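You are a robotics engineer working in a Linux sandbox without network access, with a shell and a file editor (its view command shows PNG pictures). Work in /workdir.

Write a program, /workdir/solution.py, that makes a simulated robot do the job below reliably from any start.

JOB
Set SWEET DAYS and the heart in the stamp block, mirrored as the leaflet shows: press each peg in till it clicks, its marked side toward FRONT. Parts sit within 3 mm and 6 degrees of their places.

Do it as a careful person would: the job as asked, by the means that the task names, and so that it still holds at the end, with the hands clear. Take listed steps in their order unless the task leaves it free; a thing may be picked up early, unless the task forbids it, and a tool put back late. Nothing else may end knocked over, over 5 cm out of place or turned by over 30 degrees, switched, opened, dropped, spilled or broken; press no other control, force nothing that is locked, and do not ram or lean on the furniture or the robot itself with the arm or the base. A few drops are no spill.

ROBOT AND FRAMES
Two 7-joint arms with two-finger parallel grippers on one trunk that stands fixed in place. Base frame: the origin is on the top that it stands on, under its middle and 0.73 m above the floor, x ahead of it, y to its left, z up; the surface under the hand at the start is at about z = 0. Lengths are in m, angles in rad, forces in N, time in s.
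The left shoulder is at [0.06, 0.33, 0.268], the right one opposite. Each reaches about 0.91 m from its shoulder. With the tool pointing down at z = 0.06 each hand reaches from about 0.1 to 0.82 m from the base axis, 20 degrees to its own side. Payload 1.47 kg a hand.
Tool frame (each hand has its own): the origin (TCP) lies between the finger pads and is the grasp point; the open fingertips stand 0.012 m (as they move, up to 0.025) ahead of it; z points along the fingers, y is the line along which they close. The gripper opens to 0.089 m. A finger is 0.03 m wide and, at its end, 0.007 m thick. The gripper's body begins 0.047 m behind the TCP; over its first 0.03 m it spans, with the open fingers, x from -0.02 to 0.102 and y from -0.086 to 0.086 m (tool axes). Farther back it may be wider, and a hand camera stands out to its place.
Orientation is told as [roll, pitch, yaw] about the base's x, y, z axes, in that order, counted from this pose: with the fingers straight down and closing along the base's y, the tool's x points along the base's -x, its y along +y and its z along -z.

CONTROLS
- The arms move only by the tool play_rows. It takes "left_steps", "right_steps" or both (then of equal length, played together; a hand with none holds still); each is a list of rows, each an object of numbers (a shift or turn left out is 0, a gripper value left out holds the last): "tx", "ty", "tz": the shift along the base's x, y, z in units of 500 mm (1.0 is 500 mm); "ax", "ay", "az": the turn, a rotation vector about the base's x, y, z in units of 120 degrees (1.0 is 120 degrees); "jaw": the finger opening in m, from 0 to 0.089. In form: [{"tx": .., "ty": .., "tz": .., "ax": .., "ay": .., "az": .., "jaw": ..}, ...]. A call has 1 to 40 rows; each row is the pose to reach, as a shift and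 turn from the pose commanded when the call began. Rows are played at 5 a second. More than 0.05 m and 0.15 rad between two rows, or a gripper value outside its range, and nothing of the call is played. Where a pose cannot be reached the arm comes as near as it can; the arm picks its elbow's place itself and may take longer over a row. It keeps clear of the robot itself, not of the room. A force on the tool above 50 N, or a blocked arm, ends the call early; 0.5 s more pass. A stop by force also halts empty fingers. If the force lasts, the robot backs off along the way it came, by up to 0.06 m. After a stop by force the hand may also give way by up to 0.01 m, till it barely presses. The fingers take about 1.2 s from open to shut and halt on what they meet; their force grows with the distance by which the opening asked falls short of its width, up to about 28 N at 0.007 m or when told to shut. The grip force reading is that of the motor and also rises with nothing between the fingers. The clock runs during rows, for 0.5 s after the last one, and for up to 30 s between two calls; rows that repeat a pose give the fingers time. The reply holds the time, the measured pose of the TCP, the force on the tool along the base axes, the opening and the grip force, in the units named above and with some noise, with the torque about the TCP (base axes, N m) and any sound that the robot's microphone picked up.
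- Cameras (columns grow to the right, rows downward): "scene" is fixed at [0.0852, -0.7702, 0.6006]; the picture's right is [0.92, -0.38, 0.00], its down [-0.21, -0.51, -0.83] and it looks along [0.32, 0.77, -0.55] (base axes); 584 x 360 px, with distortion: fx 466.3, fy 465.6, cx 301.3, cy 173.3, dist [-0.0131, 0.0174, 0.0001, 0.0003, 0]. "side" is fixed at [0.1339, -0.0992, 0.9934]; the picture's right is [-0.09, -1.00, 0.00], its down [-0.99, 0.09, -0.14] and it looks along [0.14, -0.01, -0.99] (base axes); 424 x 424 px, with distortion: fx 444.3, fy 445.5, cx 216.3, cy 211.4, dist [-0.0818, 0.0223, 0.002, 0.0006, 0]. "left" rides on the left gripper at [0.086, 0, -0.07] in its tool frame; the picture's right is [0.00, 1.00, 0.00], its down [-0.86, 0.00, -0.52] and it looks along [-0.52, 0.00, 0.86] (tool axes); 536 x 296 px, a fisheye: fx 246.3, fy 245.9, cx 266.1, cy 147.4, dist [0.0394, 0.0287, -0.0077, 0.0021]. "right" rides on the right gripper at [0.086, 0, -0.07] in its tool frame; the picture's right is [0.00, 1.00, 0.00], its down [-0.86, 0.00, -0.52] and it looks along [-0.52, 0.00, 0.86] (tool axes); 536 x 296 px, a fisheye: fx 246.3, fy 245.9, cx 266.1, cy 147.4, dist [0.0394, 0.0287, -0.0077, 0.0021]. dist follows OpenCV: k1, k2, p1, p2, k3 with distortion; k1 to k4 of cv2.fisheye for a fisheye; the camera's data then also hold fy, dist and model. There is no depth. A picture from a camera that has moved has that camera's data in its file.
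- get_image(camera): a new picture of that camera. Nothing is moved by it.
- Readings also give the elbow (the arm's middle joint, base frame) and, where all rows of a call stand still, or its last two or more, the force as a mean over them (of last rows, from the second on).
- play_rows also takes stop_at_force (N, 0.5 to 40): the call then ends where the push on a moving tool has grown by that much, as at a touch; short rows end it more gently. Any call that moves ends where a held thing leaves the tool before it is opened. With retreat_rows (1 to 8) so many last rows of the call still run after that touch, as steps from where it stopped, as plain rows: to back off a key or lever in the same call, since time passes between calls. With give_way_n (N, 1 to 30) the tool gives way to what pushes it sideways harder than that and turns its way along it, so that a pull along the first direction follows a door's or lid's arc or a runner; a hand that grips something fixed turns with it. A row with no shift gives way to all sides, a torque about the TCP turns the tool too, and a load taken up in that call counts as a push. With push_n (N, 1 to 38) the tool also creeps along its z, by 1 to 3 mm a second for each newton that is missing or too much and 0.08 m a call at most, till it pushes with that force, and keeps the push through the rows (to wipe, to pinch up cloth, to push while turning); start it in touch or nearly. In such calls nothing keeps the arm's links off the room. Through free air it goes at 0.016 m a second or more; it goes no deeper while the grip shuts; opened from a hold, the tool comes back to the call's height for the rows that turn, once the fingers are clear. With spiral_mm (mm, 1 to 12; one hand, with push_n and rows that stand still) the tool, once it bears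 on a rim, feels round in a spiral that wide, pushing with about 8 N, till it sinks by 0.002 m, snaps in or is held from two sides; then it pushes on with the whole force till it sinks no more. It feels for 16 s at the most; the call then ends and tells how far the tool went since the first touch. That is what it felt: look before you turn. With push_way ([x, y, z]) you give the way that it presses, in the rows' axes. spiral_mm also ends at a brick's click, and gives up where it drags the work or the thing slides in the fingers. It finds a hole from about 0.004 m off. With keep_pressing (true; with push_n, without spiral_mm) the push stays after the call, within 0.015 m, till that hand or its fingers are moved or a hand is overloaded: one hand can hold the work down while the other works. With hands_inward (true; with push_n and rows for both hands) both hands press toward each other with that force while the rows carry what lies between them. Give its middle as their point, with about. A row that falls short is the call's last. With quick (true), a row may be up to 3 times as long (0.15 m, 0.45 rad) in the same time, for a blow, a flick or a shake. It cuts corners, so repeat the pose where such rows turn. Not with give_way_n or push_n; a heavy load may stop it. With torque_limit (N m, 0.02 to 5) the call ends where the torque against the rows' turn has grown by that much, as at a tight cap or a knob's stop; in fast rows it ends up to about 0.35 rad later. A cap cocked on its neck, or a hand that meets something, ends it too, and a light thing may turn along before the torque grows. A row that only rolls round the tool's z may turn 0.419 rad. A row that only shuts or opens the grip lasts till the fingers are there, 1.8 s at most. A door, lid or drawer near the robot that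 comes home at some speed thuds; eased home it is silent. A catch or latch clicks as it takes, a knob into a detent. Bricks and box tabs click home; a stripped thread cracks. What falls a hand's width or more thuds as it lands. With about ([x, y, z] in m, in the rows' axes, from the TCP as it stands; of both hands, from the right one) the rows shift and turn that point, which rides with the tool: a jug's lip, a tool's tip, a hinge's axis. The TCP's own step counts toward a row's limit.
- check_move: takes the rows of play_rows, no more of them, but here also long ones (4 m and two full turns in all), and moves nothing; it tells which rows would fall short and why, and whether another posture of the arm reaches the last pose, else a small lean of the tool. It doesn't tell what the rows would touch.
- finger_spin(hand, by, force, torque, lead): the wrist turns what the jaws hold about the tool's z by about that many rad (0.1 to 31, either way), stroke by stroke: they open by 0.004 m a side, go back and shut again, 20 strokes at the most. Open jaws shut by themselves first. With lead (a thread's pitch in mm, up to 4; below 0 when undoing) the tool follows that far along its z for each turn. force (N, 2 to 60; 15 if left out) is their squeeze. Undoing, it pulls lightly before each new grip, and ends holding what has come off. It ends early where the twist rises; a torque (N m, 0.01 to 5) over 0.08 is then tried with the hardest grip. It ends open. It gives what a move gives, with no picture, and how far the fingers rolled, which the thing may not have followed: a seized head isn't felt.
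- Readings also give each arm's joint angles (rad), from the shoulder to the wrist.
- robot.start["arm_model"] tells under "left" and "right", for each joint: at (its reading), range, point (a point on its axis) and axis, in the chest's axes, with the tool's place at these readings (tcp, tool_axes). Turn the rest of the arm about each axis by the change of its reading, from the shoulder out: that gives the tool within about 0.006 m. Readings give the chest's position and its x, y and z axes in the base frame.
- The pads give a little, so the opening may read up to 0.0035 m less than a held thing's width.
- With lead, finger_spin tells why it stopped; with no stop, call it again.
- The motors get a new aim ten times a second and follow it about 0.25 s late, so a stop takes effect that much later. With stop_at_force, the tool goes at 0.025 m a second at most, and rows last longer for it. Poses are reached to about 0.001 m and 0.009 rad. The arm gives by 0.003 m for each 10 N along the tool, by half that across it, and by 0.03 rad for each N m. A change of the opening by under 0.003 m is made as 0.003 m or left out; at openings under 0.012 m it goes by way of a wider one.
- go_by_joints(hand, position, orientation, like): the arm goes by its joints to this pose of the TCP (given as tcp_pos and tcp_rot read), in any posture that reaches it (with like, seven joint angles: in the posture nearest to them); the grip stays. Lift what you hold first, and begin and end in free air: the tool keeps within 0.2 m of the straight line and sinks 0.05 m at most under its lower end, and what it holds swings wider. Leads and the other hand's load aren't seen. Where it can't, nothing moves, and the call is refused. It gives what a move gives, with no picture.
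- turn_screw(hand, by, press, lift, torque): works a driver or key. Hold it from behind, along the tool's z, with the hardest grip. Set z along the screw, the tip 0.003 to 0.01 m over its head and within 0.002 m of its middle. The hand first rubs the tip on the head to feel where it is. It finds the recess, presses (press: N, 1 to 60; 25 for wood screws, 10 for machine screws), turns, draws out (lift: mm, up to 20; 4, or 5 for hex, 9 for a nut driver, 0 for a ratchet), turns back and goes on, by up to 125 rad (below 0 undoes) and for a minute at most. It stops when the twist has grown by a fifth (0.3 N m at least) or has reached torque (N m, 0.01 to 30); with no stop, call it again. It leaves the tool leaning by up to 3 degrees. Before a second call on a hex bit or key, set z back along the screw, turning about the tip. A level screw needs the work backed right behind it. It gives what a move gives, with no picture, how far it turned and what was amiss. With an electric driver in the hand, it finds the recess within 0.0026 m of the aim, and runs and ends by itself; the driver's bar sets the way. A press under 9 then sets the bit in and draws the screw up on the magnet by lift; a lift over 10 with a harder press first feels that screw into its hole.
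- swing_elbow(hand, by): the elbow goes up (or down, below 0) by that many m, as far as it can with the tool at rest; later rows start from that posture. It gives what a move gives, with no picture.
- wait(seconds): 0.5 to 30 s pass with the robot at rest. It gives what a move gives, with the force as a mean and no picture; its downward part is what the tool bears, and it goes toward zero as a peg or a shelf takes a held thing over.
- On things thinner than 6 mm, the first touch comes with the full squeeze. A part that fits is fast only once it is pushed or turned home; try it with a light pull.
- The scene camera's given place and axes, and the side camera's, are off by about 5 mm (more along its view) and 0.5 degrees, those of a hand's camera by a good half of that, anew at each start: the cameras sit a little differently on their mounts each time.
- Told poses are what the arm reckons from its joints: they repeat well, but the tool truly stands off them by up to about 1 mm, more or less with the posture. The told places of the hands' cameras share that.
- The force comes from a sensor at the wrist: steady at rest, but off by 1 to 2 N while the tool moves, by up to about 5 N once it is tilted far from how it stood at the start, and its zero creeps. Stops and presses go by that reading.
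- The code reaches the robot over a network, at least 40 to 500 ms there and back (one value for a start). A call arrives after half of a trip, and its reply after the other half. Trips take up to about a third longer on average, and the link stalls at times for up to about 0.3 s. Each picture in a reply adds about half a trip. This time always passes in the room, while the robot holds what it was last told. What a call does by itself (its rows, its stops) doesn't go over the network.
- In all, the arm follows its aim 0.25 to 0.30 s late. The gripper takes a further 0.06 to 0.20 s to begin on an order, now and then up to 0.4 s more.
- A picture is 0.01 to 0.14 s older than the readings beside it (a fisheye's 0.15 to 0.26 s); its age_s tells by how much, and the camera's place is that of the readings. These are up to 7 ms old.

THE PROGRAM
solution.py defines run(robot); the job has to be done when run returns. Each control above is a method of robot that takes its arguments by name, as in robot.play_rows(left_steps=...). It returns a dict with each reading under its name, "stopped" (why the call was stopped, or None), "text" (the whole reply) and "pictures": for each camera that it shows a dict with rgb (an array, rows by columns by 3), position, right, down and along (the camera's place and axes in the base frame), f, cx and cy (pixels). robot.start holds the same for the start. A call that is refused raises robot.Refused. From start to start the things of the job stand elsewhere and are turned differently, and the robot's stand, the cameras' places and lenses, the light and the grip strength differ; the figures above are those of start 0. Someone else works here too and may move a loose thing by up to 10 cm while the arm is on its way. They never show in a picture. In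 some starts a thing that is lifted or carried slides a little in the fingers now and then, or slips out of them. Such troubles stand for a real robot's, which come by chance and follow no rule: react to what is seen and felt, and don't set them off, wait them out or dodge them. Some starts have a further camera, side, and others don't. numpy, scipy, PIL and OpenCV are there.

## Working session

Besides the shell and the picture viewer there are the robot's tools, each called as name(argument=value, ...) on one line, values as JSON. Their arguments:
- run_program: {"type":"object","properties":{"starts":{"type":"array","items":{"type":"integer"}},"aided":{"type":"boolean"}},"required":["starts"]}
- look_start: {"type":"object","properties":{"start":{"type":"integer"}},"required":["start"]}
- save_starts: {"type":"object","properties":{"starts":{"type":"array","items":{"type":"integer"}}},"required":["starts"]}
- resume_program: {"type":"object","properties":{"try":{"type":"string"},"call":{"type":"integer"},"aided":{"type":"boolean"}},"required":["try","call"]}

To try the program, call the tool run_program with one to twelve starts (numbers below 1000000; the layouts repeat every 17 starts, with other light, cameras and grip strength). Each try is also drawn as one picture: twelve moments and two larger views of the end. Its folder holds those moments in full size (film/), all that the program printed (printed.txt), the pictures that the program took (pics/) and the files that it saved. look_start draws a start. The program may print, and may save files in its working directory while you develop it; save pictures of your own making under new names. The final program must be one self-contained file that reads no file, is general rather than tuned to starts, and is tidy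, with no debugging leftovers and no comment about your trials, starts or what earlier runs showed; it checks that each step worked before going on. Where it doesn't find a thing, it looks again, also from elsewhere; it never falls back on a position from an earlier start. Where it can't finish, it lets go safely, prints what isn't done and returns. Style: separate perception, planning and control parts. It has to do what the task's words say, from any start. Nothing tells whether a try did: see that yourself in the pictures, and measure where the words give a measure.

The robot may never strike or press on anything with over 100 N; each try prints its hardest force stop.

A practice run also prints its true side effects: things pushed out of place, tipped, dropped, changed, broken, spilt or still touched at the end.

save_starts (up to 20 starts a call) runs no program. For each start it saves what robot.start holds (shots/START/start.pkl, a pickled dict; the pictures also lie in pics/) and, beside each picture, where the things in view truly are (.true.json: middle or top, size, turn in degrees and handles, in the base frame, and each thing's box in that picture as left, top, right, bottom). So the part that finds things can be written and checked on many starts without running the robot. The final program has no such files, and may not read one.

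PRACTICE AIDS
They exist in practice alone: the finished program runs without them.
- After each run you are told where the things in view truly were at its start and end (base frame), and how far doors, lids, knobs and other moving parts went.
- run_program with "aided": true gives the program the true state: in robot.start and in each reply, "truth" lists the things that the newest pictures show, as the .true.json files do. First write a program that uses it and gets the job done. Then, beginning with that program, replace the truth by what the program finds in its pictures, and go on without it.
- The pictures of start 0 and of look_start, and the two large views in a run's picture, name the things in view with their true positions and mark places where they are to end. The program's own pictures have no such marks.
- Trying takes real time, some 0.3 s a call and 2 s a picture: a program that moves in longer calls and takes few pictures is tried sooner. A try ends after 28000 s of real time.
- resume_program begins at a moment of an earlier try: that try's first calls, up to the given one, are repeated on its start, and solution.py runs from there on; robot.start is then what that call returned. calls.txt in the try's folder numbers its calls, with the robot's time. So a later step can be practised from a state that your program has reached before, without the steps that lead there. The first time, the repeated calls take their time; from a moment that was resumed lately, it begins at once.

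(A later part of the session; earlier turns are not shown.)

run_program(starts=[1003,1004,1005,1006,1007,1008,1009,1010,1011])

```text
start 1003: the program ran to its end; ended at 398 s after 248 calls; force stops 0; side effects: none; picture: runs/021_start1003/film.png
truly, at the start (base frame, m): pink letter peg middle [0.38, 0.13, 0.032], turned 0.0 degrees; teal letter peg middle [0.25, -0.24, 0.032], turned -90.0 degrees; yellow letter peg middle [0.25, 0.04, 0.032], turned -90.0 degrees; yellow letter peg middle [0.369, -0.319, 0.027], turned -92.0 degrees; purple letter peg middle [0.25, -0.33, 0.032], turned 180.0 degrees; blue letter peg middle [0.315, 0.085, 0.032], turned -90.0 degrees; orange letter peg middle [0.38, -0.24, 0.032], turned -75.0 degrees; green letter peg middle [0.25, 0.13, 0.032], turned -110.0 degrees; pink letter peg middle [0.38, 0.04, 0.032], turned -90.0 degrees; red heart peg middle [0.315, -0.285, 0.032], turned -90.0 degrees; wooden heart middle [0.449, -0.56, 0.009], turned -75.0 degrees; stamp block middle [0.31, -0.1, 0.033], turned -90.0 degrees; grey project board middle [0.33, -0.1, 0.014], turned -90.0 degrees; stamp leaflet middle [0.615, -0.1, 0.133], turned -90.0 degrees; teal t-shirt middle [0.288, -0.6, 0.033], its own corners (two of the hem, then the upper outer ends) [[0.209, -0.547, 0.002], [0.384, -0.527, 0.005], [0.355, -0.595, 0.001], [0.266, -0.603, 0.001]], the middle of its top edge [0.352, -0.617, 0.002], 18% lying open
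truly, at the end (base frame, m): pink letter peg middle [0.285, -0.078, 0.051], turned -89.0 degrees; teal letter peg middle [0.333, -0.124, 0.051], turned -90.0 degrees; yellow letter peg middle [0.333, -0.101, 0.051], turned -90.0 degrees; yellow letter peg middle [0.333, -0.078, 0.051], turned -90.0 degrees; purple letter peg middle [0.333, -0.055, 0.051], turned -90.0 degrees; blue letter peg middle [0.285, -0.147, 0.051], turned -90.0 degrees; orange letter peg middle [0.285, -0.124, 0.051], turned -90.0 degrees; green letter peg middle [0.285, -0.101, 0.051], turned -90.0 degrees; pink letter peg middle [0.333, -0.147, 0.051], turned -90.0 degrees; red heart peg middle [0.285, -0.055, 0.051], turned -90.0 degrees; teal t-shirt middle [0.288, -0.6, 0.033], its own corners (two of the hem, then the upper outer ends) [[0.209, -0.547, 0.002], [0.384, -0.527, 0.005], [0.355, -0.595, 0.001], [0.266, -0.603, 0.001]], the middle of its top edge [0.352, -0.617, 0.002], 18% lying open; wooden heart middle [0.449, -0.56, 0.009], turned -75.0 degrees; stamp block middle [0.309, -0.101, 0.033], turned -90.0 degrees; grey project board middle [0.33, -0.1, 0.014], turned -90.0 degrees; stamp leaflet middle [0.615, -0.1, 0.133], turned -90.0 degrees

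start 1004: the program ran to its end; ended at 612 s after 356 calls; force stops 0; side effects: none; picture: runs/021_start1004/film.png
truly, at the start (base frame, m): pink letter peg middle [0.43, 0.28, 0.032], turned 0.0 degrees; teal letter peg middle [0.3, -0.09, 0.032], turned -90.0 degrees; yellow letter peg middle [0.301, 0.21, 0.027], turned -159.0 degrees; yellow letter peg middle [0.43, -0.18, 0.032], turned 90.0 degrees; purple letter peg middle [0.3, -0.18, 0.032], turned -180.0 degrees; blue letter peg middle [0.346, 0.235, 0.027], turned -162.0 degrees; orange letter peg middle [0.43, -0.09, 0.032], turned -75.0 degrees; green letter peg middle [0.3, 0.28, 0.032], turned -110.0 degrees; pink letter peg middle [0.418, 0.204, 0.027], turned -175.0 degrees; red heart peg middle [0.35, -0.118, 0.027], turned -58.0 degrees; stamp block middle [0.36, 0.05, 0.033], turned -90.0 degrees; grey project board middle [0.38, 0.05, 0.014], turned -90.0 degrees; stamp leaflet middle [0.66, 0.031, 0.133], turned -89.0 degrees
truly, at the end (base frame, m): pink letter peg middle [0.383, 0.004, 0.051], turned -90.0 degrees; teal letter peg middle [0.383, 0.027, 0.051], turned -90.0 degrees; yellow letter peg middle [0.383, 0.073, 0.051], turned -91.0 degrees; yellow letter peg middle [0.383, 0.05, 0.051], turned -90.0 degrees; purple letter peg middle [0.383, 0.096, 0.052], turned -90.0 degrees; blue letter peg middle [0.335, 0.004, 0.051], turned -90.0 degrees; orange letter peg middle [0.335, 0.027, 0.051], turned -90.0 degrees; green letter peg middle [0.335, 0.05, 0.051], turned -90.0 degrees; pink letter peg middle [0.335, 0.073, 0.051], turned -91.0 degrees; red heart peg middle [0.335, 0.096, 0.051], turned -89.0 degrees; teal t-shirt middle [0.338,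 -0.45, 0.033], its own corners (two of the hem, then the upper outer ends) [[0.259, -0.397, 0.002], [0.434, -0.376, 0.005], [0.405, -0.445, 0.001], [0.317, -0.453, 0.001]], the middle of its top edge [0.402, -0.467, 0.002], 18% lying open; wooden heart middle [0.499, -0.41, 0.009], turned -75.0 degrees; stamp block middle [0.359, 0.05, 0.033], turned -90.0 degrees; grey project board middle [0.38, 0.05, 0.014], turned -90.0 degrees

start 1005: the program ran to its end; ended at 501 s after 286 calls; force stops 0; side effects: none; picture: runs/021_start1005/film.png
truly, at the start (base frame, m): pink letter peg middle [0.42, 0.225, 0.027], turned 98.0 degrees; teal letter peg middle [0.3, -0.14, 0.032], turned -90.0 degrees; yellow letter peg middle [0.294, 0.124, 0.027], turned -152.0 degrees; yellow letter peg middle [0.43, -0.23, 0.032], turned 90.0 degrees; purple letter peg middle [0.3, -0.23, 0.032], turned -180.0 degrees; blue letter peg middle [0.365, 0.185, 0.032], turned -90.0 degrees; orange letter peg middle [0.43, -0.14, 0.032], turned -75.0 degrees; green letter peg middle [0.3, 0.23, 0.032], turned -110.0 degrees; pink letter peg middle [0.43, 0.14, 0.032], turned -90.0 degrees; red heart peg middle [0.365, -0.185, 0.032], turned -90.0 degrees; stamp block middle [0.36, 0.0, 0.033], turned -90.0 degrees; grey project board middle [0.38, 0.0, 0.014], turned -90.0 degrees; stamp leaflet middle [0.665, 0.0, 0.133], turned -90.0 degrees
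truly, at the end (base frame, m): pink letter peg middle [0.336, 0.024, 0.051], turned -91.0 degrees; teal letter peg middle [0.384, -0.023, 0.051], turned -90.0 degrees; yellow letter peg middle [0.384, 0.023, 0.051], turned -90.0 degrees; yellow letter peg middle [0.384, 0.0, 0.051], turned -90.0 degrees; purple letter peg middle [0.384, 0.046, 0.051], turned -91.0 degrees; blue letter peg middle [0.336, -0.045, 0.051], turned -91.0 degrees; orange letter peg middle [0.336, -0.022, 0.051], turned -90.0 degrees; green letter peg middle [0.336, 0.001, 0.051], turned -91.0 degrees; pink letter peg middle [0.384, -0.046, 0.051], turned -90.0 degrees; red heart peg middle [0.336, 0.047, 0.051], turned -91.0 degrees; teal t-shirt middle [0.338, -0.5, 0.033], its own corners (two of the hem, then the upper outer ends) [[0.259, -0.447, 0.002], [0.434, -0.426, 0.005], [0.405, -0.495, 0.001], [0.317, -0.503, 0.001]], the middle of its top edge [0.402, -0.517, 0.002], 18% lying open; wooden heart middle [0.499, -0.46, 0.009], turned -75.0 degrees

start 1006: the program ran to its end; ended at 524 s after 322 calls; force stops 0; side effects: none; picture: runs/021_start1006/film.png
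truly, at the start (base frame, m): pink letter peg middle [0.413, 0.331, 0.027], turned 108.0 degrees; teal letter peg middle [0.3, -0.04, 0.032], turned -90.0 degrees; yellow letter peg middle [0.3, 0.24, 0.032], turned -90.0 degrees; yellow letter peg middle [0.43, -0.13, 0.032], turned 90.0 degrees; purple letter peg middle [0.3, -0.13, 0.032], turned -180.0 degrees; blue letter peg middle [0.365, 0.285, 0.032], turned -90.0 degrees; orange letter peg middle [0.43, -0.04, 0.032], turned -75.0 degrees; green letter peg middle [0.312, 0.34, 0.027], turned 88.0 degrees; pink letter peg middle [0.416, 0.236, 0.027], turned 31.0 degrees; red heart peg middle [0.365, -0.085, 0.032], turned -90.0 degrees; stamp leaflet middle [0.662, 0.084, 0.133], turned -89.0 degrees; stamp block middle [0.36, 0.1, 0.033], turned -90.0 degrees; grey project board middle [0.38, 0.1, 0.014], turned -90.0 degrees
truly, at the end (base frame, m): pink letter peg middle [0.336, 0.123, 0.051], turned -90.0 degrees; teal letter peg middle [0.384, 0.077, 0.051], turned -90.0 degrees; yellow letter peg middle [0.384, 0.123, 0.051], turned -90.0 degrees; yellow letter peg middle [0.384, 0.1, 0.051], turned -90.0 degrees; purple letter peg middle [0.384, 0.146, 0.051], turned -91.0 degrees; blue letter peg middle [0.336, 0.054, 0.051], turned -90.0 degrees; orange letter peg middle [0.336, 0.077, 0.051], turned -90.0 degrees; green letter peg middle [0.336, 0.1, 0.051], turned -91.0 degrees; pink letter peg middle [0.384, 0.054, 0.051], turned -90.0 degrees; red heart peg middle [0.336, 0.146, 0.051], turned -90.0 degrees; teal t-shirt middle [0.338, -0.4, 0.033], its own corners (two of the hem, then the upper outer ends) [[0.259, -0.347, 0.002], [0.434, -0.327, 0.005], [0.405, -0.395, 0.001], [0.316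, -0.403, 0.001]], the middle of its top edge [0.402, -0.417, 0.002], 18% lying open; wooden heart middle [0.499, -0.36, 0.009], turned -75.0 degrees; stamp block middle [0.36, 0.1, 0.033], turned -90.0 degrees; grey project board middle [0.38, 0.1, 0.014], turned -90.0 degrees

start 1007: the program ran to its end; ended at 639 s after 386 calls; force stops 0; side effects: none; picture: runs/021_start1007/film.png
truly, at the start (base frame, m): pink letter peg middle [0.447, 0.23, 0.027], turned 61.0 degrees; teal letter peg middle [0.304, -0.128, 0.027], turned -158.0 degrees; yellow letter peg middle [0.3, 0.14, 0.032], turned -90.0 degrees; yellow letter peg middle [0.43, -0.23, 0.032], turned 90.0 degrees; purple letter peg middle [0.3, -0.23, 0.032], turned -180.0 degrees; blue letter peg middle [0.378, 0.191, 0.027], turned 119.0 degrees; orange letter peg middle [0.43, -0.14, 0.032], turned -75.0 degrees; green letter peg middle [0.315, 0.222, 0.027], turned 112.0 degrees; pink letter peg middle [0.447, 0.132, 0.027], turned 23.0 degrees; red heart peg middle [0.375, -0.177, 0.027], turned 2.0 degrees; stamp block middle [0.36, 0.0, 0.033], turned -90.0 degrees; grey project board middle [0.38, 0.0, 0.014], turned -90.0 degrees; stamp leaflet middle [0.666, -0.05, 0.133], turned -90.0 degrees
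truly, at the end (base frame, m): pink letter peg middle [0.336, 0.023, 0.051], turned -90.0 degrees; teal letter peg middle [0.384, -0.023, 0.051], turned -90.0 degrees; yellow letter peg middle [0.384, 0.023, 0.052], turned -90.0 degrees; yellow letter peg middle [0.384, 0.0, 0.051], turned -90.0 degrees; purple letter peg middle [0.384, 0.046, 0.051], turned -90.0 degrees; blue letter peg middle [0.336, -0.046, 0.051], turned -90.0 degrees; orange letter peg middle [0.336, -0.023, 0.051], turned -90.0 degrees; green letter peg middle [0.336, 0.0, 0.051], turned -90.0 degrees; pink letter peg middle [0.384, -0.046, 0.051], turned -90.0 degrees; red heart peg middle [0.336, 0.046, 0.051], turned -90.0 degrees; teal t-shirt middle [0.338, -0.5, 0.033], its own corners (two of the hem, then the upper outer ends) [[0.259, -0.447, 0.002], [0.434, -0.426, 0.005], [0.405, -0.495, 0.001], [0.317, -0.503, 0.001]], the middle of its top edge [0.402, -0.517, 0.002], 18% lying open; wooden heart middle [0.499, -0.46, 0.009], turned -75.0 degrees

start 1008: the program ran to its end; ended at 693 s after 417 calls; force stops 0; side effects: none; picture: runs/021_start1008/film.png
truly, at the start (base frame, m): pink letter peg middle [0.43, 0.33, 0.032], turned 0.0 degrees; teal letter peg middle [0.296, -0.05, 0.027], turned -88.0 degrees; yellow letter peg middle [0.3, 0.24, 0.032], turned -90.0 degrees; yellow letter peg middle [0.43, -0.13, 0.032], turned 90.0 degrees; purple letter peg middle [0.3, -0.13, 0.032], turned -180.0 degrees; blue letter peg middle [0.365, 0.285, 0.032], turned -90.0 degrees; orange letter peg middle [0.43, -0.04, 0.032], turned -75.0 degrees; green letter peg middle [0.3, 0.33, 0.032], turned -110.0 degrees; pink letter peg middle [0.41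, 0.232, 0.027], turned -163.0 degrees; red heart peg middle [0.359, -0.067, 0.027], turned -96.0 degrees; stamp leaflet middle [0.657, 0.091, 0.133], turned -89.0 degrees; stamp block middle [0.36, 0.1, 0.033], turned -90.0 degrees; grey project board middle [0.38, 0.1, 0.014], turned -90.0 degrees; wooden heart middle [0.499, -0.36, 0.009], turned -75.0 degrees; teal t-shirt middle [0.338, -0.4, 0.033], its own corners (two of the hem, then the upper outer ends) [[0.259, -0.347, 0.002], [0.434, -0.326, 0.005], [0.405, -0.395, 0.001], [0.317, -0.403, 0.001]], the middle of its top edge [0.402, -0.417, 0.002], 18% lying open
truly, at the end (base frame, m): pink letter peg middle [0.384, 0.054, 0.051], turned -90.0 degrees; teal letter peg middle [0.384, 0.077, 0.051], turned -90.0 degrees; yellow letter peg middle [0.383, 0.123, 0.051], turned -90.0 degrees; yellow letter peg middle [0.383, 0.1, 0.051], turned -89.0 degrees; purple letter peg middle [0.383, 0.146, 0.052], turned -90.0 degrees; blue letter peg middle [0.336, 0.054, 0.051], turned -90.0 degrees; orange letter peg middle [0.336, 0.077, 0.051], turned -90.0 degrees; green letter peg middle [0.335, 0.1, 0.051], turned -90.0 degrees; pink letter peg middle [0.335, 0.123, 0.051], turned -89.0 degrees; red heart peg middle [0.335, 0.146, 0.051], turned -89.0 degrees; teal t-shirt middle [0.338, -0.4, 0.033], its own corners (two of the hem, then the upper outer ends) [[0.259, -0.347, 0.002], [0.434, -0.326, 0.005], [0.405, -0.395, 0.001], [0.317, -0.403, 0.001]], the middle of its top edge [0.402, -0.417, 0.002], 18% lying open; wooden heart middle [0.499, -0.36, 0.009], turned -75.0 degrees; stamp block middle [0.359, 0.1, 0.033], turned -90.0 degrees; grey project board middle [0.38, 0.1, 0.014], turned -90.0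 degrees
Peg S: it has slipped out of the fingers
Peg W: it has slipped out of the fingers
Peg S: it has slipped out of the fingers

start 1009: the program ran to its end; ended at 527 s after 297 calls; force stops 0; side effects: none; picture: runs/021_start1009/film.png
truly, at the start (base frame, m): pink letter peg middle [0.38, 0.13, 0.032], turned 0.0 degrees; teal letter peg middle [0.25, -0.24, 0.032], turned -90.0 degrees; yellow letter peg middle [0.25, 0.055, 0.027], turned -4.0 degrees; yellow letter peg middle [0.38, -0.33, 0.032], turned 90.0 degrees; purple letter peg middle [0.237, -0.34, 0.027], turned -34.0 degrees; blue letter peg middle [0.311, 0.105, 0.027], turned -98.0 degrees; orange letter peg middle [0.38, -0.24, 0.032], turned -75.0 degrees; green letter peg middle [0.25, 0.13, 0.032], turned -110.0 degrees; pink letter peg middle [0.38, 0.04, 0.032], turned -90.0 degrees; red heart peg middle [0.315, -0.285, 0.032], turned -90.0 degrees; stamp leaflet middle [0.612, -0.149, 0.133], turned -88.0 degrees; stamp block middle [0.31, -0.1, 0.033], turned -90.0 degrees; grey project board middle [0.33, -0.1, 0.014], turned -90.0 degrees; wooden heart middle [0.449, -0.56, 0.009], turned -75.0 degrees; teal t-shirt middle [0.288, -0.6, 0.033], its own corners (two of the hem, then the upper outer ends) [[0.209, -0.547, 0.002], [0.385, -0.526, 0.005], [0.355, -0.595, 0.001], [0.267, -0.603, 0.001]], the middle of its top edge [0.353, -0.617, 0.002], 18% lying open
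truly, at the end (base frame, m): pink letter peg middle [0.333, -0.145, 0.051], turned -90.0 degrees; teal letter peg middle [0.333, -0.122, 0.051], turned -90.0 degrees; yellow letter peg middle [0.333, -0.076, 0.051], turned -90.0 degrees; yellow letter peg middle [0.333, -0.099, 0.051], turned -90.0 degrees; purple letter peg middle [0.333, -0.053, 0.051], turned -90.0 degrees; blue letter peg middle [0.285, -0.145, 0.051], turned -90.0 degrees; orange letter peg middle [0.285, -0.122, 0.051], turned -90.0 degrees; green letter peg middle [0.285, -0.099, 0.052], turned -90.0 degrees; pink letter peg middle [0.285, -0.076, 0.051], turned -90.0 degrees; red heart peg middle [0.285, -0.053, 0.051], turned -89.0 degrees; teal t-shirt middle [0.288, -0.6, 0.033], its own corners (two of the hem, then the upper outer ends) [[0.209, -0.547, 0.002], [0.385, -0.526, 0.005], [0.355, -0.595, 0.001], [0.267, -0.603, 0.001]], the middle of its top edge [0.353, -0.617, 0.002], 18% lying open; wooden heart middle [0.449, -0.56, 0.009], turned -75.0 degrees; stamp block middle [0.309, -0.099, 0.033], turned -90.0 degrees; stamp leaflet middle [0.612, -0.149, 0.133], turned -88.0 degrees; grey project board middle [0.33, -0.1, 0.014], turned -90.0 degrees

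start 1010: the program ran to its end; ended at 596 s after 363 calls; force stops 0; side effects: none; picture: runs/021_start1010/film.png
truly, at the start (base frame, m): pink letter peg middle [0.446, 0.226, 0.027], turned -41.0 degrees; teal letter peg middle [0.3, -0.14, 0.032], turned -90.0 degrees; yellow letter peg middle [0.31, 0.154, 0.027], turned -17.0 degrees; yellow letter peg middle [0.447, -0.217, 0.027], turned 91.0 degrees; purple letter peg middle [0.3, -0.23, 0.032], turned -180.0 degrees; blue letter peg middle [0.365, 0.185, 0.032], turned -90.0 degrees; orange letter peg middle [0.43, -0.14, 0.032], turned -75.0 degrees; green letter peg middle [0.3, 0.23, 0.032], turned -110.0 degrees; pink letter peg middle [0.43, 0.14, 0.032], turned -90.0 degrees; red heart peg middle [0.365, -0.185, 0.032], turned -90.0 degrees; stamp block middle [0.36, 0.0, 0.033], turned -90.0 degrees; grey project board middle [0.38, 0.0, 0.014], turned -90.0 degrees; stamp leaflet middle [0.657, -0.021, 0.133], turned -89.0 degrees
truly, at the end (base frame, m): pink letter peg middle [0.336, 0.023, 0.051], turned -89.0 degrees; teal letter peg middle [0.384, -0.023, 0.051], turned -89.0 degrees; yellow letter peg middle [0.384, 0.023, 0.051], turned -90.0 degrees; yellow letter peg middle [0.384, 0.0, 0.051], turned -89.0 degrees; purple letter peg middle [0.383, 0.046, 0.051], turned -89.0 degrees; blue letter peg middle [0.337, -0.046, 0.051], turned -91.0 degrees; orange letter peg middle [0.336, -0.023, 0.051], turned -90.0 degrees; green letter peg middle [0.336, 0.0, 0.051], turned -90.0 degrees; pink letter peg middle [0.384, -0.046, 0.051], turned -89.0 degrees; red heart peg middle [0.335, 0.046, 0.051], turned -89.0 degrees; teal t-shirt middle [0.338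, -0.5, 0.033], its own corners (two of the hem, then the upper outer ends) [[0.259, -0.447, 0.002], [0.434, -0.426, 0.005], [0.405, -0.495, 0.001], [0.317, -0.503, 0.001]], the middle of its top edge [0.402, -0.517, 0.002], 18% lying open; wooden heart middle [0.499, -0.46, 0.009], turned -75.0 degrees
Peg S: the fingers didn't get hold of it
Peg S: it has slipped out of the fingers

start 1011: the program ran to its end; ended at 471 s after 298 calls; force stops 0; side effects: none; picture: runs/021_start1011/film.png
truly, at the start (base frame, m): pink letter peg middle [0.43, 0.18, 0.032], turned 0.0 degrees; teal letter peg middle [0.3, -0.19, 0.032], turned -90.0 degrees; yellow letter peg middle [0.3, 0.09, 0.032], turned -90.0 degrees; yellow letter peg middle [0.43, -0.28, 0.032], turned 90.0 degrees; purple letter peg middle [0.3, -0.28, 0.032], turned -180.0 degrees; blue letter peg middle [0.347, 0.141, 0.027], turned 150.0 degrees; orange letter peg middle [0.43, -0.19, 0.032], turned -75.0 degrees; green letter peg middle [0.3, 0.18, 0.032], turned -110.0 degrees; pink letter peg middle [0.449, 0.093, 0.027], turned 112.0 degrees; red heart peg middle [0.365, -0.235, 0.032], turned -90.0 degrees; stamp block middle [0.36, -0.05, 0.033], turned -90.0 degrees; grey project board middle [0.38, -0.05, 0.014], turned -90.0 degrees; stamp leaflet middle [0.665, -0.05, 0.133], turned -90.0 degrees; wooden heart middle [0.499, -0.51, 0.009], turned -75.0 degrees; teal t-shirt middle [0.338, -0.55, 0.033], its own corners (two of the hem, then the upper outer ends) [[0.259, -0.497, 0.002], [0.435, -0.476, 0.005], [0.405, -0.545, 0.001], [0.317, -0.553, 0.001]], the middle of its top edge [0.402, -0.567, 0.002], 18% lying open
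truly, at the end (base frame, m): pink letter peg middle [0.383, -0.096, 0.051], turned -90.0 degrees; teal letter peg middle [0.383, -0.073, 0.051], turned -89.0 degrees; yellow letter peg middle [0.383, -0.027, 0.052], turned -91.0 degrees; yellow letter peg middle [0.383, -0.05, 0.052], turned -89.0 degrees; purple letter peg middle [0.383, -0.004, 0.051], turned -90.0 degrees; blue letter peg middle [0.335, -0.096, 0.051], turned -90.0 degrees; orange letter peg middle [0.335, -0.073, 0.051], turned -90.0 degrees; green letter peg middle [0.335, -0.05, 0.051], turned -90.0 degrees; pink letter peg middle [0.335, -0.027, 0.052], turned -90.0 degrees; red heart peg middle [0.335, -0.004, 0.051], turned -90.0 degrees; teal t-shirt middle [0.338, -0.55, 0.033], its own corners (two of the hem, then the upper outer ends) [[0.259, -0.497, 0.002], [0.435, -0.476, 0.005], [0.405, -0.545, 0.001], [0.317, -0.553, 0.001]], the middle of its top edge [0.402, -0.567, 0.002], 18% lying open; wooden heart middle [0.499, -0.51, 0.009], turned -75.0 degrees; stamp block middle [0.359, -0.05, 0.033], turned -90.0 degrees; grey project board middle [0.38, -0.05, 0.014], turned -90.0 degrees
```

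```bash
cd /workdir; ls; wc -l solution.py; cmp solution.py bak/solution_021.py && echo same
```

```text
bak
dev
pics
runs
shots
solution.py
src
start0
1398 solution.py
same
```

run_program(starts=[1012,1013,1014,1015,1016,1017,1018,1019])

```text
start 1012: the program ran to its end; ended at 612 s after 369 calls; force stops 0; side effects: none; picture: runs/022_start1012/film.png
truly, at the start (base frame, m): pink letter peg middle [0.43, 0.23, 0.032], turned 0.0 degrees; teal letter peg middle [0.3, -0.14, 0.032], turned -90.0 degrees; yellow letter peg middle [0.3, 0.14, 0.032], turned -90.0 degrees; yellow letter peg middle [0.413, -0.23, 0.027], turned -121.0 degrees; purple letter peg middle [0.312, -0.223, 0.027], turned 69.0 degrees; blue letter peg middle [0.365, 0.185, 0.032], turned -90.0 degrees; orange letter peg middle [0.43, -0.14, 0.032], turned -75.0 degrees; green letter peg middle [0.3, 0.23, 0.032], turned -110.0 degrees; pink letter peg middle [0.43, 0.14, 0.032], turned -90.0 degrees; red heart peg middle [0.349, -0.2, 0.027], turned -123.0 degrees; stamp block middle [0.36, 0.0, 0.033], turned -90.0 degrees; grey project board middle [0.38, 0.0, 0.014], turned -90.0 degrees; stamp leaflet middle [0.658, -0.014, 0.133], turned -90.0 degrees
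truly, at the end (base frame, m): pink letter peg middle [0.335, 0.023, 0.051], turned -91.0 degrees; teal letter peg middle [0.383, -0.023, 0.051], turned -90.0 degrees; yellow letter peg middle [0.383, 0.0, 0.051], turned -90.0 degrees; yellow letter peg middle [0.383, 0.023, 0.051], turned -90.0 degrees; purple letter peg middle [0.383, 0.046, 0.051], turned -90.0 degrees; blue letter peg middle [0.335, -0.046, 0.051], turned -90.0 degrees; orange letter peg middle [0.335, -0.023, 0.051], turned -90.0 degrees; green letter peg middle [0.335, 0.0, 0.051], turned -90.0 degrees; pink letter peg middle [0.383, -0.046, 0.051], turned -90.0 degrees; red heart peg middle [0.335, 0.046, 0.051], turned -89.0 degrees; teal t-shirt middle [0.338, -0.5, 0.033], its own corners (two of the hem, then the upper outer ends) [[0.259, -0.447, 0.002], [0.434, -0.427, 0.005], [0.405, -0.495, 0.001], [0.316, -0.503, 0.001]], the middle of its top edge [0.402, -0.517, 0.002], 18% lying open; wooden heart middle [0.499, -0.46, 0.009], turned -75.0 degrees; window handle middle [0.094, 0.729, 0.377], turned to 0.0 degrees (shut 0.0, open 90.0)
truly, parts that move: window handle turns from 0 (shut) to 90 (open) degrees: 0 at the start, 0 to 0 on the way, 0 at the end
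Peg E: it has slipped out of the fingers

start 1013: the program ran to its end; ended at 541 s after 321 calls; force stops 0; side effects: none; picture: runs/022_start1013/film.png
truly, at the start (base frame, m): pink letter peg middle [0.397, 0.167, 0.027], turned -28.0 degrees; teal letter peg middle [0.25, -0.19, 0.032], turned -90.0 degrees; yellow letter peg middle [0.25, 0.09, 0.032], turned -90.0 degrees; yellow letter peg middle [0.38, -0.28, 0.032], turned 90.0 degrees; purple letter peg middle [0.265, -0.271, 0.027], turned 179.0 degrees; blue letter peg middle [0.315, 0.135, 0.032], turned -90.0 degrees; orange letter peg middle [0.38, -0.19, 0.032], turned -75.0 degrees; green letter peg middle [0.25, 0.18, 0.032], turned -110.0 degrees; pink letter peg middle [0.38, 0.09, 0.032], turned -90.0 degrees; red heart peg middle [0.315, -0.221, 0.027], turned -73.0 degrees; stamp leaflet middle [0.611, -0.032, 0.133], turned -90.0 degrees; stamp block middle [0.31, -0.05, 0.033], turned -90.0 degrees; grey project board middle [0.33, -0.05, 0.014], turned -90.0 degrees; wooden heart middle [0.449, -0.51, 0.009], turned -75.0 degrees
truly, at the end (base frame, m): pink letter peg middle [0.285, -0.027, 0.051], turned -90.0 degrees; teal letter peg middle [0.333, -0.073, 0.051], turned -90.0 degrees; yellow letter peg middle [0.333, -0.027, 0.051], turned -90.0 degrees; yellow letter peg middle [0.333, -0.05, 0.051], turned -90.0 degrees; purple letter peg middle [0.333, -0.004, 0.051], turned -90.0 degrees; blue letter peg middle [0.285, -0.096, 0.051], turned -91.0 degrees; orange letter peg middle [0.285, -0.073, 0.051], turned -90.0 degrees; green letter peg middle [0.285, -0.05, 0.051], turned -90.0 degrees; pink letter peg middle [0.333, -0.096, 0.051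], turned -90.0 degrees; red heart peg middle [0.285, -0.004, 0.051], turned -90.0 degrees; teal t-shirt middle [0.288, -0.55, 0.033], its own corners (two of the hem, then the upper outer ends) [[0.209, -0.497, 0.002], [0.385, -0.476, 0.005], [0.355, -0.545, 0.001], [0.267, -0.553, 0.001]], the middle of its top edge [0.352, -0.567, 0.002], 18% lying open; wooden heart middle [0.449, -0.51, 0.009], turned -75.0 degrees; stamp block middle [0.309, -0.05, 0.033], turned -90.0 degrees; grey project board middle [0.33, -0.05, 0.014], turned -90.0 degrees

start 1014: the program ran to its end; ended at 435 s after 278 calls; force stops 0; side effects: none; picture: runs/022_start1014/film.png
truly, at the start (base frame, m): pink letter peg middle [0.38, 0.23, 0.032], turned 0.0 degrees; teal letter peg middle [0.25, -0.14, 0.032], turned -90.0 degrees; yellow letter peg middle [0.25, 0.14, 0.032], turned -90.0 degrees; yellow letter peg middle [0.38, -0.23, 0.032], turned 90.0 degrees; purple letter peg middle [0.239, -0.217, 0.027], turned -167.0 degrees; blue letter peg middle [0.315, 0.185, 0.032], turned -90.0 degrees; orange letter peg middle [0.38, -0.14, 0.032], turned -75.0 degrees; green letter peg middle [0.25, 0.23, 0.032], turned -110.0 degrees; pink letter peg middle [0.38, 0.14, 0.032], turned -90.0 degrees; red heart peg middle [0.331, -0.198, 0.027], turned -47.0 degrees; stamp block middle [0.31, 0.0, 0.033], turned -90.0 degrees; grey project board middle [0.33, 0.0, 0.014], turned -90.0 degrees; stamp leaflet middle [0.614, -0.008, 0.133], turned -89.0 degrees
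truly, at the end (base frame, m): pink letter peg middle [0.285, 0.023, 0.051], turned -90.0 degrees; teal letter peg middle [0.333, -0.023, 0.051], turned -90.0 degrees; yellow letter peg middle [0.333, 0.023, 0.051], turned -90.0 degrees; yellow letter peg middle [0.333, 0.0, 0.051], turned -90.0 degrees; purple letter peg middle [0.333, 0.046, 0.051], turned -90.0 degrees; blue letter peg middle [0.285, -0.046, 0.051], turned -90.0 degrees; orange letter peg middle [0.285, -0.023, 0.051], turned -90.0 degrees; green letter peg middle [0.285, 0.0, 0.051], turned -90.0 degrees; pink letter peg middle [0.333, -0.046, 0.051], turned -90.0 degrees; red heart peg middle [0.285, 0.046, 0.051], turned -90.0 degrees; teal t-shirt middle [0.288, -0.5, 0.033], its own corners (two of the hem, then the upper outer ends) [[0.209, -0.447, 0.002], [0.384, -0.426, 0.005], [0.355, -0.495, 0.001], [0.267, -0.503, 0.001]], the middle of its top edge [0.352, -0.517, 0.002], 18% lying open; wooden heart middle [0.449, -0.46, 0.009], turned -75.0 degrees

start 1015: the program ran to its end; ended at 512 s after 318 calls; force stops 0; side effects: none; picture: runs/022_start1015/film.png
truly, at the start (base frame, m): pink letter peg middle [0.43, 0.23, 0.032], turned 0.0 degrees; teal letter peg middle [0.3, -0.14, 0.032], turned -90.0 degrees; yellow letter peg middle [0.319, 0.157, 0.027], turned 129.0 degrees; yellow letter peg middle [0.43, -0.23, 0.032], turned 90.0 degrees; purple letter peg middle [0.3, -0.23, 0.032], turned -180.0 degrees; blue letter peg middle [0.365, 0.185, 0.032], turned -90.0 degrees; orange letter peg middle [0.43, -0.14, 0.032], turned -75.0 degrees; green letter peg middle [0.3, 0.23, 0.032], turned -110.0 degrees; pink letter peg middle [0.426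, 0.147, 0.027], turned -21.0 degrees; red heart peg middle [0.365, -0.203, 0.027], turned 160.0 degrees; stamp block middle [0.36, 0.0, 0.033], turned -90.0 degrees; grey project board middle [0.38, 0.0, 0.014], turned -90.0 degrees; stamp leaflet middle [0.666, 0.019, 0.133], turned -91.0 degrees
truly, at the end (base frame, m): pink letter peg middle [0.384, -0.045, 0.051], turned -90.0 degrees; teal letter peg middle [0.384, -0.022, 0.051], turned -89.0 degrees; yellow letter peg middle [0.384, 0.024, 0.051], turned -90.0 degrees; yellow letter peg middle [0.384, 0.001, 0.051], turned -91.0 degrees; purple letter peg middle [0.384, 0.047, 0.052], turned -89.0 degrees; blue letter peg middle [0.336, -0.045, 0.051], turned -90.0 degrees; orange letter peg middle [0.336, -0.022, 0.051], turned -90.0 degrees; green letter peg middle [0.336, 0.001, 0.051], turned -90.0 degrees; pink letter peg middle [0.336, 0.024, 0.051], turned -90.0 degrees; red heart peg middle [0.336, 0.047, 0.051], turned -89.0 degrees; teal t-shirt middle [0.338, -0.5, 0.033], its own corners (two of the hem, then the upper outer ends) [[0.259, -0.447, 0.002], [0.434, -0.426, 0.005], [0.405, -0.495, 0.001], [0.317, -0.503, 0.001]], the middle of its top edge [0.402, -0.517, 0.002], 18% lying open; wooden heart middle [0.499, -0.46, 0.009], turned -75.0 degrees

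start 1016: the program ran to its end; ended at 508 s after 315 calls; force stops 0; side effects: none; picture: runs/022_start1016/film.png
truly, at the start (base frame, m): pink letter peg middle [0.367, 0.164, 0.027], turned 16.0 degrees; teal letter peg middle [0.25, -0.19, 0.032], turned -90.0 degrees; yellow letter peg middle [0.25, 0.09, 0.032], turned -90.0 degrees; yellow letter peg middle [0.38, -0.28, 0.032], turned 90.0 degrees; purple letter peg middle [0.25, -0.28, 0.032], turned -180.0 degrees; blue letter peg middle [0.315, 0.135, 0.032], turned -90.0 degrees; orange letter peg middle [0.38, -0.19, 0.032], turned -75.0 degrees; green letter peg middle [0.25, 0.18, 0.032], turned -110.0 degrees; pink letter peg middle [0.38, 0.09, 0.032], turned -90.0 degrees; red heart peg middle [0.329, -0.223, 0.027], turned -122.0 degrees; stamp block middle [0.31, -0.05, 0.033], turned -90.0 degrees; stamp leaflet middle [0.609, -0.02, 0.133], turned -90.0 degrees; grey project board middle [0.33, -0.05, 0.014], turned -90.0 degrees; wooden heart middle [0.449, -0.51, 0.009], turned -75.0 degrees; teal t-shirt middle [0.288, -0.55, 0.033], its own corners (two of the hem, then the upper outer ends) [[0.209, -0.497, 0.002], [0.385, -0.476, 0.005], [0.355, -0.545, 0.001], [0.267, -0.553, 0.001]], the middle of its top edge [0.352, -0.567, 0.002], 18% lying open
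truly, at the end (base frame, m): pink letter peg middle [0.285, -0.026, 0.051], turned -91.0 degrees; teal letter peg middle [0.333, -0.072, 0.051], turned -90.0 degrees; yellow letter peg middle [0.333, -0.026, 0.051], turned -91.0 degrees; yellow letter peg middle [0.333, -0.049, 0.051], turned -90.0 degrees; purple letter peg middle [0.333, -0.003, 0.051], turned -90.0 degrees; blue letter peg middle [0.285, -0.095, 0.051], turned -91.0 degrees; orange letter peg middle [0.285, -0.072, 0.052], turned -90.0 degrees; green letter peg middle [0.285, -0.049, 0.051], turned -90.0 degrees; pink letter peg middle [0.333, -0.095, 0.051], turned -90.0 degrees; red heart peg middle [0.285, -0.003, 0.051], turned -90.0 degrees; teal t-shirt middle [0.288, -0.55, 0.033], its own corners (two of the hem, then the upper outer ends) [[0.209, -0.497, 0.002], [0.385, -0.476, 0.005], [0.355, -0.545, 0.001], [0.267, -0.553, 0.001]], the middle of its top edge [0.352, -0.567, 0.002], 18% lying open; wooden heart middle [0.449, -0.51, 0.009], turned -75.0 degrees; stamp block middle [0.309, -0.049, 0.033], turned -90.0 degrees; grey project board middle [0.33, -0.05, 0.014], turned -90.0 degrees
Peg heart: it has slipped out of the fingers

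start 1017: the program ran to its end; ended at 456 s after 279 calls; force stops 0; side effects: none; picture: runs/022_start1017/film.png
truly, at the start (base frame, m): pink letter peg middle [0.38, 0.33, 0.032], turned 0.0 degrees; teal letter peg middle [0.25, -0.04, 0.032], turned -90.0 degrees; yellow letter peg middle [0.25, 0.24, 0.032], turned -90.0 degrees; yellow letter peg middle [0.38, -0.13, 0.032], turned 90.0 degrees; purple letter peg middle [0.25, -0.13, 0.032], turned 180.0 degrees; blue letter peg middle [0.315, 0.285, 0.032], turned -90.0 degrees; orange letter peg middle [0.385, -0.059, 0.027], turned -161.0 degrees; green letter peg middle [0.25, 0.33, 0.032], turned -110.0 degrees; pink letter peg middle [0.38, 0.24, 0.032], turned -90.0 degrees; red heart peg middle [0.299, -0.091, 0.027], turned 39.0 degrees; stamp leaflet middle [0.606, 0.071, 0.133], turned -89.0 degrees; stamp block middle [0.31, 0.1, 0.033], turned -90.0 degrees; grey project board middle [0.33, 0.1, 0.014], turned -90.0 degrees
truly, at the end (base frame, m): pink letter peg middle [0.286, 0.122, 0.051], turned -90.0 degrees; teal letter peg middle [0.334, 0.077, 0.051], turned -90.0 degrees; yellow letter peg middle [0.334, 0.123, 0.051], turned -90.0 degrees; yellow letter peg middle [0.334, 0.1, 0.051], turned -89.0 degrees; purple letter peg middle [0.334, 0.146, 0.051], turned -90.0 degrees; blue letter peg middle [0.287, 0.053, 0.051], turned -89.0 degrees; orange letter peg middle [0.286, 0.076, 0.051], turned -90.0 degrees; green letter peg middle [0.286, 0.099, 0.051], turned -89.0 degrees; pink letter peg middle [0.335, 0.054, 0.051], turned -89.0 degrees; red heart peg middle [0.286, 0.145, 0.051], turned -89.0 degrees; teal t-shirt middle [0.288, -0.4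, 0.033], its own corners (two of the hem, then the upper outer ends) [[0.209, -0.347, 0.002], [0.384, -0.327, 0.005], [0.355, -0.395, 0.001], [0.266, -0.403, 0.001]], the middle of its top edge [0.352, -0.417, 0.002], 18% lying open; wooden heart middle [0.449, -0.36, 0.009], turned -75.0 degrees; stamp block middle [0.31, 0.1, 0.033], turned -90.0 degrees; grey project board middle [0.33, 0.1, 0.014], turned -90.0 degrees

start 1018: the program ran to its end; ended at 721 s after 432 calls; force stops 0; side effects: none; picture: runs/022_start1018/film.png
truly, at the start (base frame, m): pink letter peg middle [0.43, 0.33, 0.032], turned 0.0 degrees; teal letter peg middle [0.301, -0.059, 0.027], turned 76.0 degrees; yellow letter peg middle [0.286, 0.256, 0.027], turned 82.0 degrees; yellow letter peg middle [0.43, -0.13, 0.032], turned 90.0 degrees; purple letter peg middle [0.3, -0.13, 0.032], turned -180.0 degrees; blue letter peg middle [0.374, 0.292, 0.027], turned -65.0 degrees; orange letter peg middle [0.43, -0.04, 0.032], turned -75.0 degrees; green letter peg middle [0.303, 0.346, 0.027], turned 143.0 degrees; pink letter peg middle [0.436, 0.259, 0.027], turned 42.0 degrees; red heart peg middle [0.365, -0.085, 0.032], turned -90.0 degrees; stamp block middle [0.36, 0.1, 0.033], turned -90.0 degrees; grey project board middle [0.38, 0.1, 0.014], turned -90.0 degrees; stamp leaflet middle [0.66, 0.093, 0.133], turned -88.0 degrees; wooden heart middle [0.499, -0.36, 0.009], turned -75.0 degrees; teal t-shirt middle [0.338, -0.4, 0.033], its own corners (two of the hem, then the upper outer ends) [[0.259, -0.347, 0.002], [0.434, -0.326, 0.005], [0.405, -0.395, 0.001], [0.317, -0.403, 0.001]], the middle of its top edge [0.402, -0.417, 0.002], 18%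 lying open
truly, at the end (base frame, m): pink letter peg middle [0.384, 0.055, 0.051], turned -90.0 degrees; teal letter peg middle [0.384, 0.078, 0.051], turned -90.0 degrees; yellow letter peg middle [0.384, 0.124, 0.051], turned -90.0 degrees; yellow letter peg middle [0.384, 0.101, 0.051], turned -90.0 degrees; purple letter peg middle [0.384, 0.147, 0.051], turned -91.0 degrees; blue letter peg middle [0.336, 0.055, 0.051], turned -90.0 degrees; orange letter peg middle [0.336, 0.078, 0.051], turned -90.0 degrees; green letter peg middle [0.336, 0.101, 0.051], turned -91.0 degrees; pink letter peg middle [0.336, 0.124, 0.052], turned -89.0 degrees; red heart peg middle [0.336, 0.147, 0.051], turned -90.0 degrees; teal t-shirt middle [0.338, -0.4, 0.033], its own corners (two of the hem, then the upper outer ends) [[0.259, -0.347, 0.002], [0.434, -0.326, 0.005], [0.405, -0.395, 0.001], [0.317, -0.403, 0.001]], the middle of its top edge [0.402, -0.417, 0.002], 18% lying open; wooden heart middle [0.499, -0.36, 0.009], turned -75.0 degrees; stamp block middle [0.36, 0.101, 0.033], turned -90.0 degrees; grey project board middle [0.38, 0.1, 0.014], turned -90.0 degrees
Peg E: the peg met something on its way down
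Peg E: the fingers didn't get hold of it
Peg S: it has slipped out of the fingers

start 1019: the program ran to its end; ended at 514 s after 296 calls; force stops 0; side effects: none; picture: runs/022_start1019/film.png
truly, at the start (base frame, m): pink letter peg middle [0.378, 0.211, 0.027], turned -95.0 degrees; teal letter peg middle [0.25, -0.14, 0.032], turned -90.0 degrees; yellow letter peg middle [0.25, 0.14, 0.032], turned -90.0 degrees; yellow letter peg middle [0.38, -0.23, 0.032], turned 90.0 degrees; purple letter peg middle [0.25, -0.23, 0.032], turned -180.0 degrees; blue letter peg middle [0.333, 0.176, 0.027], turned 103.0 degrees; orange letter peg middle [0.38, -0.14, 0.032], turned -75.0 degrees; green letter peg middle [0.25, 0.23, 0.032], turned -110.0 degrees; pink letter peg middle [0.38, 0.14, 0.032], turned -90.0 degrees; red heart peg middle [0.315, -0.185, 0.032], turned -90.0 degrees; stamp block middle [0.31, 0.0, 0.033], turned -90.0 degrees; grey project board middle [0.33, 0.0, 0.014], turned -90.0 degrees; stamp leaflet middle [0.615, -0.064, 0.133], turned -89.0 degrees
truly, at the end (base frame, m): pink letter peg middle [0.286, 0.022, 0.051], turned -90.0 degrees; teal letter peg middle [0.334, -0.023, 0.051], turned -90.0 degrees; yellow letter peg middle [0.334, 0.023, 0.051], turned -90.0 degrees; yellow letter peg middle [0.334, 0.0, 0.051], turned -90.0 degrees; purple letter peg middle [0.334, 0.046, 0.051], turned -90.0 degrees; blue letter peg middle [0.286, -0.047, 0.051], turned -90.0 degrees; orange letter peg middle [0.287, -0.023, 0.052], turned -90.0 degrees; green letter peg middle [0.286, -0.001, 0.051], turned -90.0 degrees; pink letter peg middle [0.334, -0.047, 0.051], turned -90.0 degrees; red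 heart peg middle [0.286, 0.046, 0.051], turned -90.0 degrees; teal t-shirt middle [0.288, -0.5, 0.033], its own corners (two of the hem, then the upper outer ends) [[0.209, -0.447, 0.002], [0.384, -0.427, 0.005], [0.355, -0.495, 0.001], [0.266, -0.503, 0.001]], the middle of its top edge [0.352, -0.517, 0.002], 18% lying open; wooden heart middle [0.449, -0.46, 0.009], turned -75.0 degrees
Peg S: it has slipped out of the fingers
```

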